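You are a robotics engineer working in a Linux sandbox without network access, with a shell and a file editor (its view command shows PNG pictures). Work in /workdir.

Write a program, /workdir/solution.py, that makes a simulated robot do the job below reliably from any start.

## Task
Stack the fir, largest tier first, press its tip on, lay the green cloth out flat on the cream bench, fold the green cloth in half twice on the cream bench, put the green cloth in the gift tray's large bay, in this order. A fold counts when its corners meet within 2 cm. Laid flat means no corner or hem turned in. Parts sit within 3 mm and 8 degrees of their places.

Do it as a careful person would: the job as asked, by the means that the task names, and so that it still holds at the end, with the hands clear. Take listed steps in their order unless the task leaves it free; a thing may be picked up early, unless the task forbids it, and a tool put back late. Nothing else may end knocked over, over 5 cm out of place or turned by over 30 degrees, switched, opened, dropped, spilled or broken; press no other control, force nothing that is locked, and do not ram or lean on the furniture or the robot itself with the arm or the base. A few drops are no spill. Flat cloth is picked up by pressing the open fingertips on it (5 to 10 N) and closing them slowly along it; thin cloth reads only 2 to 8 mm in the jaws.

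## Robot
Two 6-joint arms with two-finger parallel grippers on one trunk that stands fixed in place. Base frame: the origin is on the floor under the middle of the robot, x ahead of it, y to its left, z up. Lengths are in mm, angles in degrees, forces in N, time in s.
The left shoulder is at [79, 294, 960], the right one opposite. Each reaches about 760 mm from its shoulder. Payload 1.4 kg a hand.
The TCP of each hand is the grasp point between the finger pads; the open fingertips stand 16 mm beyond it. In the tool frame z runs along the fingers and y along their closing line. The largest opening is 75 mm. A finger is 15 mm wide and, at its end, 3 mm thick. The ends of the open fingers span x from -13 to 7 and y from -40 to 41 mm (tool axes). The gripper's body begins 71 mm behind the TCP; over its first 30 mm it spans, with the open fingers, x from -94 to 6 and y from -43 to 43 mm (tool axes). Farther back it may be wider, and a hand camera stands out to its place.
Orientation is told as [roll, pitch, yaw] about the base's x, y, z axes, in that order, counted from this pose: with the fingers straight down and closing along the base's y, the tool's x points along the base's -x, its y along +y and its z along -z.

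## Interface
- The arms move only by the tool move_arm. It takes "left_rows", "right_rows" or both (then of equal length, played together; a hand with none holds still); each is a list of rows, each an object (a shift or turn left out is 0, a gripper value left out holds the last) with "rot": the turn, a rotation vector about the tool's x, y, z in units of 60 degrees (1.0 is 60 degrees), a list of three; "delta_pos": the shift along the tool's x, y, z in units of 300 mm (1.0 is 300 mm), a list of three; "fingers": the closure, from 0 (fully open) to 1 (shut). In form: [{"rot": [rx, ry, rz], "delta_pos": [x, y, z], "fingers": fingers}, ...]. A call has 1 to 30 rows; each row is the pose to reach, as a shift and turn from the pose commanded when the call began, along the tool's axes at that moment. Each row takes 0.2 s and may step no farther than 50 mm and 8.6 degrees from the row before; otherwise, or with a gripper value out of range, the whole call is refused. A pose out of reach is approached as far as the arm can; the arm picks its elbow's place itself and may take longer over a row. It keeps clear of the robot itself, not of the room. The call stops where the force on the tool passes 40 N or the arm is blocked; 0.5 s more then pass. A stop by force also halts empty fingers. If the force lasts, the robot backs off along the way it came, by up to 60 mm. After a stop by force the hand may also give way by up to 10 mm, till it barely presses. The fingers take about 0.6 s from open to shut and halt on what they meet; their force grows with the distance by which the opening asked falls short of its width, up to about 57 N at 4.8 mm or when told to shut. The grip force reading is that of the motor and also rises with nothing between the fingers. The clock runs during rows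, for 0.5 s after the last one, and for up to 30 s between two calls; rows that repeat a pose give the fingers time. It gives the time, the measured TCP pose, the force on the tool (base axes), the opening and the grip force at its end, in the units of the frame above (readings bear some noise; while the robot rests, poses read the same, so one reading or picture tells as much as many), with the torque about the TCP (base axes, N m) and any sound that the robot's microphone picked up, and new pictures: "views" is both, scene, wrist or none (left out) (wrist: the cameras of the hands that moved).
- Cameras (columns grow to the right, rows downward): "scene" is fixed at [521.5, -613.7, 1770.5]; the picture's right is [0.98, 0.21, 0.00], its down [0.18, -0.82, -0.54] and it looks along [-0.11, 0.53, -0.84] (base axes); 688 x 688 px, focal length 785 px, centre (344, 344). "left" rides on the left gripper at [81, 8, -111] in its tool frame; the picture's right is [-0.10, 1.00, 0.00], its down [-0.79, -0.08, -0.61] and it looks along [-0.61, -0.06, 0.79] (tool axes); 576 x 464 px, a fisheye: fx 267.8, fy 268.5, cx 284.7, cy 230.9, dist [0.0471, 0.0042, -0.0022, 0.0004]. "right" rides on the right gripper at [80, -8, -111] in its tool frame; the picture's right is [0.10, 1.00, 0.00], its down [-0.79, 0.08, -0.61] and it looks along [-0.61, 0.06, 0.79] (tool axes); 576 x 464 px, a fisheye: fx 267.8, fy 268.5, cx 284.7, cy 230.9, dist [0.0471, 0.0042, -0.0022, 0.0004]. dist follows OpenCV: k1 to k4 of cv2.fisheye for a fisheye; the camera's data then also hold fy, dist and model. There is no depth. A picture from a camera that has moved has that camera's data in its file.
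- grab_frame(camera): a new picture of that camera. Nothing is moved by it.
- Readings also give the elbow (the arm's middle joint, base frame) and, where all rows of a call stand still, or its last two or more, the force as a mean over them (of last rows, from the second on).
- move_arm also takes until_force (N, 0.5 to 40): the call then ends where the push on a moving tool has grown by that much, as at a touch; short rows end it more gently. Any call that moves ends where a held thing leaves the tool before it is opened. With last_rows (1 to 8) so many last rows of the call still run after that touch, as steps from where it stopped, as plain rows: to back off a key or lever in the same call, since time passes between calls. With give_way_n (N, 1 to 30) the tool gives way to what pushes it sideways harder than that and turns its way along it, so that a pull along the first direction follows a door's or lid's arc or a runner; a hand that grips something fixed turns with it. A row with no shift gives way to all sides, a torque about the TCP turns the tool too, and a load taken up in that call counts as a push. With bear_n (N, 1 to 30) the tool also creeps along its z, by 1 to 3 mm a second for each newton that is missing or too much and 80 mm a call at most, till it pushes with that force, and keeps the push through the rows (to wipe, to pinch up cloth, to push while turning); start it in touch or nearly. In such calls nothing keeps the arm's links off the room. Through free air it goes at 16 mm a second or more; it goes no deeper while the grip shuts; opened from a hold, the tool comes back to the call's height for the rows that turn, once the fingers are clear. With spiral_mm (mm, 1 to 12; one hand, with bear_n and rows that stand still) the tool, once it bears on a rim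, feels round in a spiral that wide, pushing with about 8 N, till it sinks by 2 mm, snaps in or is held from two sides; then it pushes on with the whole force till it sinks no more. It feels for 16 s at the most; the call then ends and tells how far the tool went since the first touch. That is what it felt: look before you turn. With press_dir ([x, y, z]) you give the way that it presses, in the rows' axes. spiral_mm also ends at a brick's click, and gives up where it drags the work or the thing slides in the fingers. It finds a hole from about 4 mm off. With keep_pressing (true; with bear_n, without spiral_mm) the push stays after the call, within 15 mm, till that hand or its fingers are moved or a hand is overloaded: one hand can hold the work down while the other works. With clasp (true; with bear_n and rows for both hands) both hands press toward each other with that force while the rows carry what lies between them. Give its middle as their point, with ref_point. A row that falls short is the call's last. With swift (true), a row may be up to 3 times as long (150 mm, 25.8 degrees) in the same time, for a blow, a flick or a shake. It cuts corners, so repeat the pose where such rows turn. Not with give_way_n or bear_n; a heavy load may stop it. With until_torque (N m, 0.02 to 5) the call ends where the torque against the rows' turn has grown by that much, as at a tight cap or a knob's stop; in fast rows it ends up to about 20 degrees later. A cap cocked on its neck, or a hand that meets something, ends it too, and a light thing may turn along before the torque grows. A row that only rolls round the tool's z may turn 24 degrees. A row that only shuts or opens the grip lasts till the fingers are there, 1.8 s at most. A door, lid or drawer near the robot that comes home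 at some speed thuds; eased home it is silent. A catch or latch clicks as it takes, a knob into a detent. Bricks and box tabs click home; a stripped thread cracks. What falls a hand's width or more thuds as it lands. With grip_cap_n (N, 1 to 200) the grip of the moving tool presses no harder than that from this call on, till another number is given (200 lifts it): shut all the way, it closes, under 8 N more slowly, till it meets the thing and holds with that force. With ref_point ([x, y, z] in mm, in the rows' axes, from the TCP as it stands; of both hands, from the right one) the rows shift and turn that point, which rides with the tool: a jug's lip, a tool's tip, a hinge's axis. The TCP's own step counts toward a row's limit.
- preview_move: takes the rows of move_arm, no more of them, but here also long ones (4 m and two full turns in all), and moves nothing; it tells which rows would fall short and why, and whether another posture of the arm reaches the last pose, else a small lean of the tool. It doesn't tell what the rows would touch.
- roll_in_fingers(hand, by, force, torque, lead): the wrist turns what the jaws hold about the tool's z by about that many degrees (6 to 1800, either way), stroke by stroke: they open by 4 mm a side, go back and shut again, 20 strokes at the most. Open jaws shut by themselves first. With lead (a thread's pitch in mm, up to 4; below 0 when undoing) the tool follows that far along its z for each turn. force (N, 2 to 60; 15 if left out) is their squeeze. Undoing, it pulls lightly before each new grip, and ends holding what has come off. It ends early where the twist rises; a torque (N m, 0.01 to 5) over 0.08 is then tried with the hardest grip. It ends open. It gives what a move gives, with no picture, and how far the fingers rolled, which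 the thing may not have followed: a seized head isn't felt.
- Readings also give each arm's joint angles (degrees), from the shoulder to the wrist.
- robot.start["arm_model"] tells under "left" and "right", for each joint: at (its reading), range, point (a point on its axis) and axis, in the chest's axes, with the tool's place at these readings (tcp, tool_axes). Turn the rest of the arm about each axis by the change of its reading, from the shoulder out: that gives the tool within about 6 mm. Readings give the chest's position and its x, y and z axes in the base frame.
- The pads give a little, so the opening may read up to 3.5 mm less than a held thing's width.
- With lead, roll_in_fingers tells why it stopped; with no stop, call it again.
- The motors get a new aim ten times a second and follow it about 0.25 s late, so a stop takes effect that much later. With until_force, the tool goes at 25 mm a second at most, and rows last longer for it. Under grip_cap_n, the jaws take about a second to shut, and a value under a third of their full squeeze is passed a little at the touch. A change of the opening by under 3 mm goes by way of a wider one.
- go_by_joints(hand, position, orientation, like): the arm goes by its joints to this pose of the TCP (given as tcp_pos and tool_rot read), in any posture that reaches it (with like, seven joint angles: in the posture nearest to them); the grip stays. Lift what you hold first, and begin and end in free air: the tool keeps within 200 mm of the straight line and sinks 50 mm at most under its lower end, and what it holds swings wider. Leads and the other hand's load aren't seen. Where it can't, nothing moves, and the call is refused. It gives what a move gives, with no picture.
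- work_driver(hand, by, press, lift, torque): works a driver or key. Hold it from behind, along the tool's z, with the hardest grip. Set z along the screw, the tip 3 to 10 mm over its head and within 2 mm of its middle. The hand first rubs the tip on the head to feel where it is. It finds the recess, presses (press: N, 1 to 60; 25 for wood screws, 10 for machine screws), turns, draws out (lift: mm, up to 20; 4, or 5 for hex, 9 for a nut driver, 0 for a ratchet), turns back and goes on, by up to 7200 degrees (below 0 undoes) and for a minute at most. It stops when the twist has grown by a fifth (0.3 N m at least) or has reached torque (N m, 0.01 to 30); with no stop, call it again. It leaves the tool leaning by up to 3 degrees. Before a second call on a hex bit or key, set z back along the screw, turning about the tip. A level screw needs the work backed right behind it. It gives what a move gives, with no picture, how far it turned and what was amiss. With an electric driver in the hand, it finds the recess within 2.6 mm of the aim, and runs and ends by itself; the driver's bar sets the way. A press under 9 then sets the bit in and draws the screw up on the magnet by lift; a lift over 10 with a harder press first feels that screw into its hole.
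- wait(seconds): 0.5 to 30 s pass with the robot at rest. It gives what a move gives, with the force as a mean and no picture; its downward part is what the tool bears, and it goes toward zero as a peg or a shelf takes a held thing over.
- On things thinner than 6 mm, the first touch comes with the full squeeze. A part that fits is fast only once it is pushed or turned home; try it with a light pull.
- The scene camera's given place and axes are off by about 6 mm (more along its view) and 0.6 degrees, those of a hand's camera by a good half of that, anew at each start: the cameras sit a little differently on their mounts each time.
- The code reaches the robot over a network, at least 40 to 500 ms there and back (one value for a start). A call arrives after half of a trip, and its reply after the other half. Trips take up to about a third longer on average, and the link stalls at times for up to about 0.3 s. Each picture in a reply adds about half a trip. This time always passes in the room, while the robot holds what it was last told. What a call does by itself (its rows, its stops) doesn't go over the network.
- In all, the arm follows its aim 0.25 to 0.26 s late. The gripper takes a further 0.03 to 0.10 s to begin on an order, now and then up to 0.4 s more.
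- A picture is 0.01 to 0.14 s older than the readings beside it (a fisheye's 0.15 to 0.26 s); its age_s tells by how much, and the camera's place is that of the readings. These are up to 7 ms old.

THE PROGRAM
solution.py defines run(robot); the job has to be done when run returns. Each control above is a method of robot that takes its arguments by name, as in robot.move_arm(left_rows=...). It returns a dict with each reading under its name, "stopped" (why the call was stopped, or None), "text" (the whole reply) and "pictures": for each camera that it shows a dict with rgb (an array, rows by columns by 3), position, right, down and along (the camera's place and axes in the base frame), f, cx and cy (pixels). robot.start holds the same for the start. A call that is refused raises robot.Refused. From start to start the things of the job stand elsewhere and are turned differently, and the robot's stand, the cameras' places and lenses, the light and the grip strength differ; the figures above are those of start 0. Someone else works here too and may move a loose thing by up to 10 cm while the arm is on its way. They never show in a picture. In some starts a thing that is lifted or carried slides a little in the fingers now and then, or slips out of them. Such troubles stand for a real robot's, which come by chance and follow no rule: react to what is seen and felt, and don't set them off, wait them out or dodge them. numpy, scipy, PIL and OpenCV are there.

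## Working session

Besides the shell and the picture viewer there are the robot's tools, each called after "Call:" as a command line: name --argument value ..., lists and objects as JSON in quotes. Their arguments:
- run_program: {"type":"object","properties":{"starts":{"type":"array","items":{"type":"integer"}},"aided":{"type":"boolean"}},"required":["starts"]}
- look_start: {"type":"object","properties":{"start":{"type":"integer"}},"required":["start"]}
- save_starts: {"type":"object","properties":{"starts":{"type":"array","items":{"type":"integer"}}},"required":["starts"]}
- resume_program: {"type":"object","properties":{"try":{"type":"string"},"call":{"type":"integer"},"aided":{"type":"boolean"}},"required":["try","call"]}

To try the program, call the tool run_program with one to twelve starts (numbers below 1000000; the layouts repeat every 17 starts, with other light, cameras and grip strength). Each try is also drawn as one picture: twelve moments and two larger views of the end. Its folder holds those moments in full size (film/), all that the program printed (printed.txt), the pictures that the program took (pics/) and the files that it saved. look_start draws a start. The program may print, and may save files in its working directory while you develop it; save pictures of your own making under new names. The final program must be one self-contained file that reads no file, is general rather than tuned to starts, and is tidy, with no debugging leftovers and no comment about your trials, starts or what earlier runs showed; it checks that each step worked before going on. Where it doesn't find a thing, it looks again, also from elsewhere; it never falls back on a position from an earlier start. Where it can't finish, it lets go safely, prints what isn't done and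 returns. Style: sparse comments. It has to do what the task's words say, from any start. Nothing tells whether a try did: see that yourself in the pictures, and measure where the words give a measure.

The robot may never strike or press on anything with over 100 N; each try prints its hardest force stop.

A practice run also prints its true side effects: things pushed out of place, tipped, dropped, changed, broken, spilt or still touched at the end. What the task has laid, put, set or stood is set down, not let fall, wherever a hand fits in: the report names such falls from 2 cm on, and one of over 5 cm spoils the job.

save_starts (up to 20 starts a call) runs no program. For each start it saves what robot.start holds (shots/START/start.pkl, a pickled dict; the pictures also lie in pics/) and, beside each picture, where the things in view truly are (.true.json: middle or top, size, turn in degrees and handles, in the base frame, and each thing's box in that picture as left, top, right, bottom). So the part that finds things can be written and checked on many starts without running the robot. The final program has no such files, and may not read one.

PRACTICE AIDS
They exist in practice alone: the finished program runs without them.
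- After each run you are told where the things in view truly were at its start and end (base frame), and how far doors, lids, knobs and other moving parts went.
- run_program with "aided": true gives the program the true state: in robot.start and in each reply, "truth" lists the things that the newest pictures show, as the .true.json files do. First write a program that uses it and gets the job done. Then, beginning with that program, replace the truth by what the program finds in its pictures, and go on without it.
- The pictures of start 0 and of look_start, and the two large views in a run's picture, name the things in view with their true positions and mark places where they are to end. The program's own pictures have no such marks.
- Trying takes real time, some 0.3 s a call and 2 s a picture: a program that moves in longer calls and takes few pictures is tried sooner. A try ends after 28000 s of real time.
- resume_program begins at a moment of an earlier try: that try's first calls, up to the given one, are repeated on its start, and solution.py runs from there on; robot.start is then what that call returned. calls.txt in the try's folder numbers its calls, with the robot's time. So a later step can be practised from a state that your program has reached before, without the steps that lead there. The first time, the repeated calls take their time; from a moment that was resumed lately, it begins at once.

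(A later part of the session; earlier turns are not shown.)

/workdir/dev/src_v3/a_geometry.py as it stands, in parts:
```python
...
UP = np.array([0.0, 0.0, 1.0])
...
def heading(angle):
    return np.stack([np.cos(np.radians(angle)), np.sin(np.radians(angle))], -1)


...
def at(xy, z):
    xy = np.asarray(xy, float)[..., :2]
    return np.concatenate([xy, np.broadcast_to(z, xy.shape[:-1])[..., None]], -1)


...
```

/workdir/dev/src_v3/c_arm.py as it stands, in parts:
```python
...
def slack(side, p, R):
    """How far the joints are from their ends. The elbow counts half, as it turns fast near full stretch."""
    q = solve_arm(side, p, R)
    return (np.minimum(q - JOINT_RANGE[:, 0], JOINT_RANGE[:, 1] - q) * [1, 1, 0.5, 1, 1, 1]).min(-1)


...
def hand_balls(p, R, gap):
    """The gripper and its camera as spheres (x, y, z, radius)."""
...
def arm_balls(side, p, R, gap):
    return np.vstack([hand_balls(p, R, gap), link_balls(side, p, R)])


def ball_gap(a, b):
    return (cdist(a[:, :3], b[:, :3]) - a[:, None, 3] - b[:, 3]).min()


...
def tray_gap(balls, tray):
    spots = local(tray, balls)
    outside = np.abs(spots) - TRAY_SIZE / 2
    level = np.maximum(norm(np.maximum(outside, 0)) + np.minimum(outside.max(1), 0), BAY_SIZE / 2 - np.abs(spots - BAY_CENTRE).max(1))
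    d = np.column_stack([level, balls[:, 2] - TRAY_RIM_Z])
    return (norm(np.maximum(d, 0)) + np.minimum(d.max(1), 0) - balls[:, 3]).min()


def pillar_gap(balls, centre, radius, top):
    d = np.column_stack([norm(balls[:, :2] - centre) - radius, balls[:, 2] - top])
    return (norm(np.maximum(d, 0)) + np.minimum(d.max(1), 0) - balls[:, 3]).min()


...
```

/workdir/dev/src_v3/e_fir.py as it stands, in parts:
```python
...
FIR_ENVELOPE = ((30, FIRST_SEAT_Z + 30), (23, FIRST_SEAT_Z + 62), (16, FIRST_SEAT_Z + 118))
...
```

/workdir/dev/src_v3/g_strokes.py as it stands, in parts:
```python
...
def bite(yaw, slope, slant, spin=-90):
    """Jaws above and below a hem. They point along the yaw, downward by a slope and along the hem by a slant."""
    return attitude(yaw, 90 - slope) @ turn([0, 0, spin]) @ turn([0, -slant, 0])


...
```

View /workdir/dev/a.jpg

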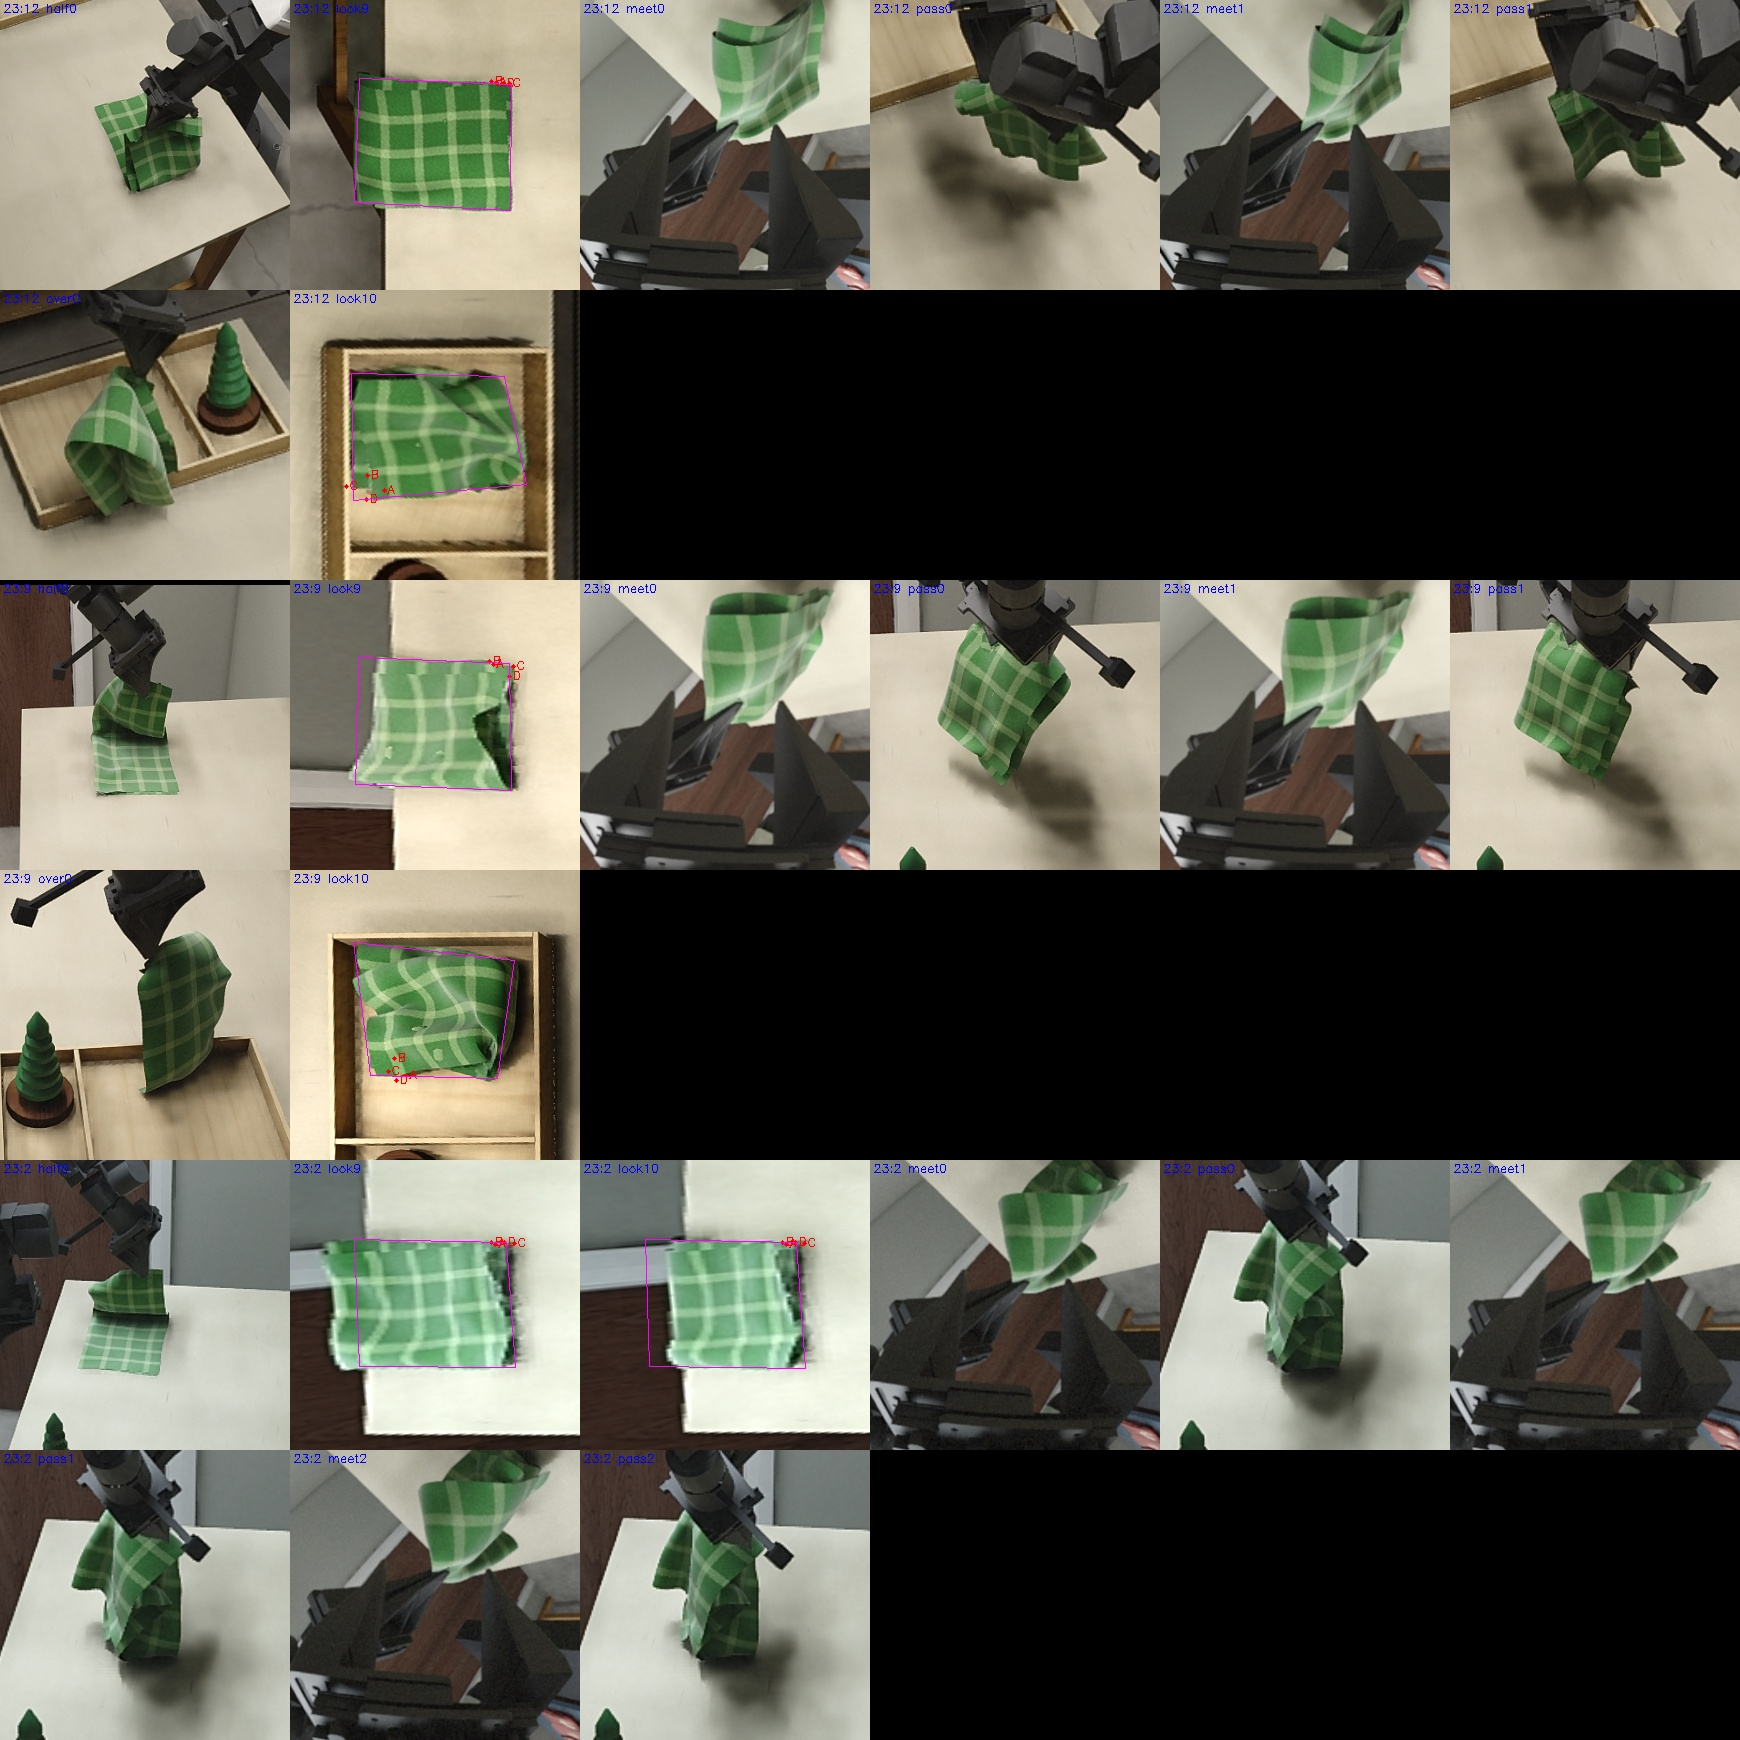

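```bash
cd /workdir/dev
cat > t13.py <<'E'
from lib import *
rng=np.random.default_rng(0); res=[]
# plate: normal yaw; far side toward yaw+90; top edge tilted by piv (far side down)
def conf(x,y,yaw,a,b,sl,sr,spin,piv=20,apart=38,deep=15,z=935):
    m=np.array([x,y,z]); far=at(heading(yaw+90),0.)
    e=np.cos(np.radians(piv))*far-np.sin(np.radians(piv))*UP; d=-np.sin(np.radians(piv))*far-np.cos(np.radians(piv))*UP
    return (m,bite(yaw,a,sl)),(m+apart*e+deep*d,bite(yaw,b,sr if spin>0 else -sr,spin))
def marg(v,spin):
    L,R=conf(*v,spin)
    s=min(slack('left',*L),slack('right',*R),slack('right',R[0]-70*R[1][:,2],R[1]))
    g=ball_gap(arm_balls('left',*L,10),arm_balls('right',*R,10))
    g2=ball_gap(arm_balls('left',*L,5),arm_balls('right',*R,55))
    return s,min(g,g2)
from scipy.optimize import differential_evolution as de
for spin in (-90,90):
  for slr,srr in (((20,40),(10,30)),((20,40),(10,45)),((20,50),(10,60))):
    def f(v):
        s,g=marg(v,spin); return abs(v[3]-v[4])+.5*abs(v[3]-90)+.5*abs(v[4]-90)+5*max(0,10-s)+5*max(0,24-g)+.1*abs(v[6]-20)+.1*abs(v[5]-25)
    r=de(f,[(300,480),(-150,150),(-180,180),(55,125),(55,125),slr,srr],maxiter=35,popsize=10,seed=1,polish=False)
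    print(spin,r.x,round(r.fun,1),np.round(marg(r.x,spin),1))
E
time python3 t13.py
```

```text
-90 [ 405.    85.7 -131.3   89.   120.5   39.5   29.7] 49.6 [19.2 24.9]
-90 [ 466.9  -77.  -177.3   89.9  102.    39.    44.9] 22.1 [10.2 24.6]
-90 [ 360.2  -13.9 -163.    89.9   90.    26.6   54.8] 3.8 [14.3 25.3]
90 [368.5 -25.4 149.8 110.7  55.1  39.8  30. ] 111.6 [14.6 18.9]
90 [326.3  16.7 161.4  95.2  55.8  39.9  44.9] 63.5 [26.7 23.9]
90 [406.7 -86.9 154.8  90.4  90.4  48.8  57.6] 6.6 [10.8 26.3]
real	0m31.783s
user	0m31.707s
sys	0m0.104s
```

```bash
cd /workdir/dev; cat > t13.py <<'E'
from lib import *
def conf(x,y,yaw,a,b,piv,sr,sl,apart,deep=10,z=935):
    m=np.array([x,y,z]); far=at(heading(yaw+90),0.)
    e=np.cos(np.radians(piv))*far-np.sin(np.radians(piv))*UP; d=-np.sin(np.radians(piv))*far-np.cos(np.radians(piv))*UP
    return (m,bite(yaw,a,sl-piv)),(m+apart*e+deep*d,bite(yaw,b,-sr-piv))
def marg(*v):
    L,R=conf(*v)
    s=min(slack('left',*L),slack('right',*R),slack('right',R[0]-70*R[1][:,2],R[1]))
    return s,min(ball_gap(arm_balls('left',*L,a),arm_balls('right',*R,b)) for a,b in ((5,5),(5,55),(30,5)))
from scipy.optimize import differential_evolution as de
for sl in (40,50):
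  for apart in (40,50,60):
    def f(v):
        s,g=marg(*v,sl,apart); return abs(v[3]-v[4])**2/20+.3*abs(v[3]-90)+.3*abs(v[4]-90)+5*max(0,12-s)+5*max(0,22-g)+.2*abs(v[5]-28)+v[6]
    r=de(f,[(300,480),(-150,150),(-220,-100),(55,125),(55,125),(10,35),(0,45)],maxiter=30,popsize=8,seed=1,polish=False)
    print(sl,apart,r.x,round(r.fun,1),np.round(marg(*r.x,sl,apart),1))
# laying
for bx,by in ((457,-95),(457,55),(557,-95),(557,55)):
    tray=np.array([bx-75,by-295,0.]); c=tray[:2]+[50,0]
    for sr in (0,15,25):
        o=[]
        for dy,z,slope in ((-100,915,90),(0,820,70),(45,760,55),(75,810,55)):
            p=at(c+[0,dy],z); R=bite(-90,slope,-sr); b=hand_balls(p,R,20); o.append((int(slack('right',p,R)),int(tray_gap(b,tray)),int((b[:,2]-b[:,3]).min()-745)))
        print(bx,by,sr,o)
E
time python3 t13.py; grep -h -i "guard\|itself\|near" ../runs/023_*start5/say.txt | head -3 | cut -c1-400
```

```text
40 40 [ 338.3   16.7 -166.1   90.    89.7   28.4   34.9] 35.1 [13.9 22.3]
40 50 [ 333.3   -5.5 -162.8   92.3   90.4   27.7   31.9] 32.9 [17.  22.1]
40 60 [ 358.6  -59.1 -173.7   89.8   89.5   24.3   28.2] 29.2 [13.2 22.1]
50 40 [ 406.6    0.5 -168.9   90.6   89.9   27.1   27. ] 27.7 [18.2 21.9]
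50 50 [ 329.7   62.  -158.5   90.    90.    29.1   24.1] 24.4 [17.4 22.1]
50 60 [ 330.9  -87.4 -185.2   89.7   90.    28.8   22.1] 22.3 [13.6 22.3]
457 -95 0 [(3, 145, 170), (30, 103, 70), (31, 21, 7), (26, 41, 57)]
457 -95 15 [(-26, 144, 169), (8, 77, 69), (11, 11, 7), (0, 41, 57)]
457 -95 25 [(-32, 143, 168), (-11, 60, 69), (-12, 0, 6), (-25, 40, 56)]
457 55 0 [(10, 145, 170), (22, 103, 70), (14, 21, 7), (0, 41, 57)]
457 55 15 [(-14, 144, 169), (-2, 77, 69), (-21, 11, 7), (-27, 41, 57)]
457 55 25 [(-34, 143, 168), (-27, 60, 69), (-27, 0, 6), (-32, 40, 56)]
557 -95 0 [(-28, 145, 170), (4, 103, 70), (4, 21, 7), (-7, 41, 57)]
557 -95 15 [(-51, 144, 169), (-27, 77, 69), (-28, 11, 7), (-32, 41, 57)]
557 -95 25 [(-65, 143, 168), (-44, 60, 69), (-45, 0, 6), (-48, 40, 56)]
557 55 0 [(-16, 145, 170), (-10, 103, 70), (-22, 21, 7), (-30, 41, 57)]
557 55 15 [(-39, 144, 169), (-34, 77, 69), (-46, 11, 7), (-53, 41, 57)]
557 55 25 [(-53, 143, 168), (-50, 60, 69), (-62, 0, 6), (-67, 40, 56)]
real	0m35.833s
user	0m35.846s
sys	0m0.081s
```

```bash
cd /workdir/dev; cat > t14.py <<'E'
from lib import *
for bx,by in ((457,-95),(457,55),(557,-95),(557,55)):
    tray=np.array([bx-75,by-295,0.]); c=tray[:2]+[50,0]; post=tray[:2]+[-115,50]
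    for sr in (22,32):
        o=[]
        for dx,z,slope in ((105,915,55),(0,820,60),(-45,760,65),(-45,760,55),(-75,810,65)):
            p=at(c+[dx,8],z); R=bite(0,slope,-sr); b=arm_balls('right',p,R,20); o.append((int(slack('right',p,R)),int(tray_gap(b,tray)),int(min(pillar_gap(b,post,*e) for e in FIR_ENVELOPE))))
        print(bx,by,sr,o)
E
python3 t14.py
```

```text
457 -95 22 [(27, 137, 142), (14, 61, 62), (10, 3, 16), (6, -1, 0), (7, 41, -5)]
457 -95 32 [(31, 137, 142), (16, 44, 69), (12, -3, 19), (8, -4, 8), (9, 36, 4)]
457 55 22 [(31, 137, 157), (22, 61, 62), (19, 3, 16), (15, -1, 0), (17, 41, -5)]
457 55 32 [(26, 137, 149), (27, 44, 69), (24, -3, 19), (20, -4, 8), (21, 36, 4)]
557 -95 22 [(22, 137, 177), (27, 61, 62), (23, 3, 16), (18, -1, 0), (19, 41, -5)]
557 -95 32 [(19, 137, 180), (29, 44, 69), (25, -3, 19), (21, -4, 8), (21, 36, 4)]
557 55 22 [(11, 137, 174), (33, 61, 62), (30, 3, 16), (26, -1, 0), (27, 41, -5)]
557 55 32 [(0, 137, 120), (28, 44, 69), (33, -3, 19), (31, -4, 8), (32, 36, 4)]
```

```bash
cd /workdir/dev; cp -r ../src src_v4; cat ed.py; python3 film.py 330 5 23:12 23:9 23:2 23:0 23:3 -t g.look1,look8; grep -n "^edge\|lags" ../runs/023_*start12/say.txt | tail -12; sed -n '/STEP c/,$p' ../runs/023_*start5/say.txt | cut -c1-190 | grep -v "glance\|lags" | sed -n 22,50p
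```

```text
def sub(f,a,b):
    f='/workdir/'+f; s=open(f).read(); assert s.count(a)==1,(f,a[:60],s.count(a)); open(f,'w').write(s.replace(a,b))
def between(f,a,b,new):
    f='/workdir/'+f; s=open(f).read(); assert s.count(a)==1,(f,a,s.count(a)); i=s.index(a); j=s.index(b,i) if b else len(s); open(f,'w').write(s[:i]+new+s[j:])
532:   lags [array([-4.8, 0.3, 3.6]), array([-1.6, 0.5, 1.5])]
535:   lags [array([-2.4, -0. , 4.3]), array([-4.5, 2.6, 1.4])]
572:edge [444.9 302.2] -90.6 194 [(20, 50), (26, 40)]
579:   lags [array([1.5, -0.1, -0.2])]
581:   lags [array([2.3, 1.2, -0.1])]
583:   lags [array([1.8, -0.2, -1. ])]
588:edge [444.1 489.4] -90.4 7 [(20, 50), (26, 40)]
601:edge [386.5 271. ] -92.1 225 [(20, 50), (26, 40)]
609:   lags [array([3. , -0.1, -1. ])]
611:   lags [array([-0.6, -1.9, -2.2])]
613:   lags [array([1.4, 0.4, -1.5])]
618:edge [385.9 492.5] -92.6 3 [(20, 50), (26, 40)]
  . 127 l t 205.3 n 4 [240.8 273.7 789.2] e [-0.6 -0.2 -0.8] F [1.4 1. -1.2] w 0.0 
  . 127 r t 205.3 n 4 [252.5 34.7 788.8] e [0.8 0.8 -1.1] F [0.9 1.8 -1.2] w 0.0 
  . 128 l t 210.3 n 22 [116.7 507.7 985.3] e [1. 0. 0.2] F [-0.1 -1.4 -0.5] w 0.0 
  . 129 r t 213.6 n 13 [276. -300. 985.3] e [1. -0. 0.3] F [0.2 0. 0.2] w 0.0 
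SHEET [270.1 146.4 169.7] [156, 84, 61, 2] [384. 302. 369. 293.] area 0.636
TRUE [[206, 345, 741], [361, 97, 742], [424, -31, 741], [360, 163, 741]] 0.67 758.0
drape [400.4 95.8 0. ] [214. 98.4 0. ] [578.2 98.4 10.3] False
shift [312.4 142.9 0. ] [310. 145.5 0. ] [array([8.8, 106.9]), array([34.4, -124.2])] strain 29 29
  . 131 r t 218.8 n 12 [238.3 48.1 785.9] e [-0.7 -1.3 0.7] F [-1.5 -1.8 0.8] w 0.0 
   shows 132 1.0
  . 132 l t 223.3 n 18 [258.4 274.7 780.4] e [-0. -0.1 -0.6] F [0.7 -0.6 0.8] w 0.0 
   shows 256 0.98
  . 133 r t 225.0 n 5 [238.6 48.6 753.8] e [-0.4 -0.8 1.7] F [-1. -1.1 0.7] w 0.0 
  . 133 l t 225.0 n 5 [258.2 274. 748.1] e [-0.2 -0.8 0.1] F [0.2 -0. -0.6] w 0.0 
  . 134 r t 226.6 n 5 [238.6 47.5 747. ] e [-4.9 2.9 8.7] F [0.1 -1.2 9. ] w 0.0 
  . 134 l t 226.6 n 5 [259. 273.6 741.9] e [-0.5 0.8 2.3] F [0.2 -1.7 10.7] w 0.0 
  . 135 r t 227.8 n 3 [238.7 47.2 747.3] e [-4.8 2.6 7.4] F [1.1 0.1 7.1] w 0.0 
  . 135 l t 227.8 n 3 [257.9 273.6 742.4] e [-1.6 0.8 0.7] F [1.6 -0.1 0.7] w 0.0 
  . 136 r t 229.0 n 3 [238.7 47.3 747.3] e [-4.8 2.6 7. ] F [1.2 0.2 7.1] w 0.0 
  . 136 l t 229.0 n 3 [257.7 273.8 741.9] e [-1.8 1. 2.2] F [0. -0.8 9. ] w 0.0 
  . 137 r t 230.2 n 3 [239. 47.4 747.5] e [-4.5 2.7 6.9] F [1.8 1. 5.8] w 0.0 
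  . 137 l t 230.2 n 3 [257.9 273.8 742.1] e [-1.5 1. 0.9] F [0.5 -1.2 3.8] w 0.0 
  . 138 r t 231.4 n 3 [234.9 51.1 748.4] e [-3.2 0.3 5.2] F [0.9 -1.5 4.1] w 0.0 
  . 138 l t 231.4 n 3 [249.7 279.2 742.6] e [-0.3 -1.2 0.4] F [1.1 -0.6 -0.4] w 0.0 
  . 139 r t 232.8 n 4 [233.1 50.7 789.5] e [-1.8 -0.4 -0.5] F [1.2 0.9 -0.6] w 0.0 
  . 139 l t 232.8 n 4 [250.5 278.3 790.3] e [0.8 -0.8 0.3] F [0.2 0.6 -1.2] w 0.0 
  . 140 l t 237.1 n 18 [116.8 508.1 984.4] e [1.2 0.4 -0.6] F [-0.1 -0.4 -0.3] w 0.0 
  . 141 r t 240.1 n 12 [274.1 -300.8 984.6] e [-0.8 -0.9 -0.4] F [-0.2 0.2 0.3] w 0.0 
SHEET [269.8 148.4 169.5] [156, 85, 52, 1] [377. 302. 371. 292.] area 0.637
```

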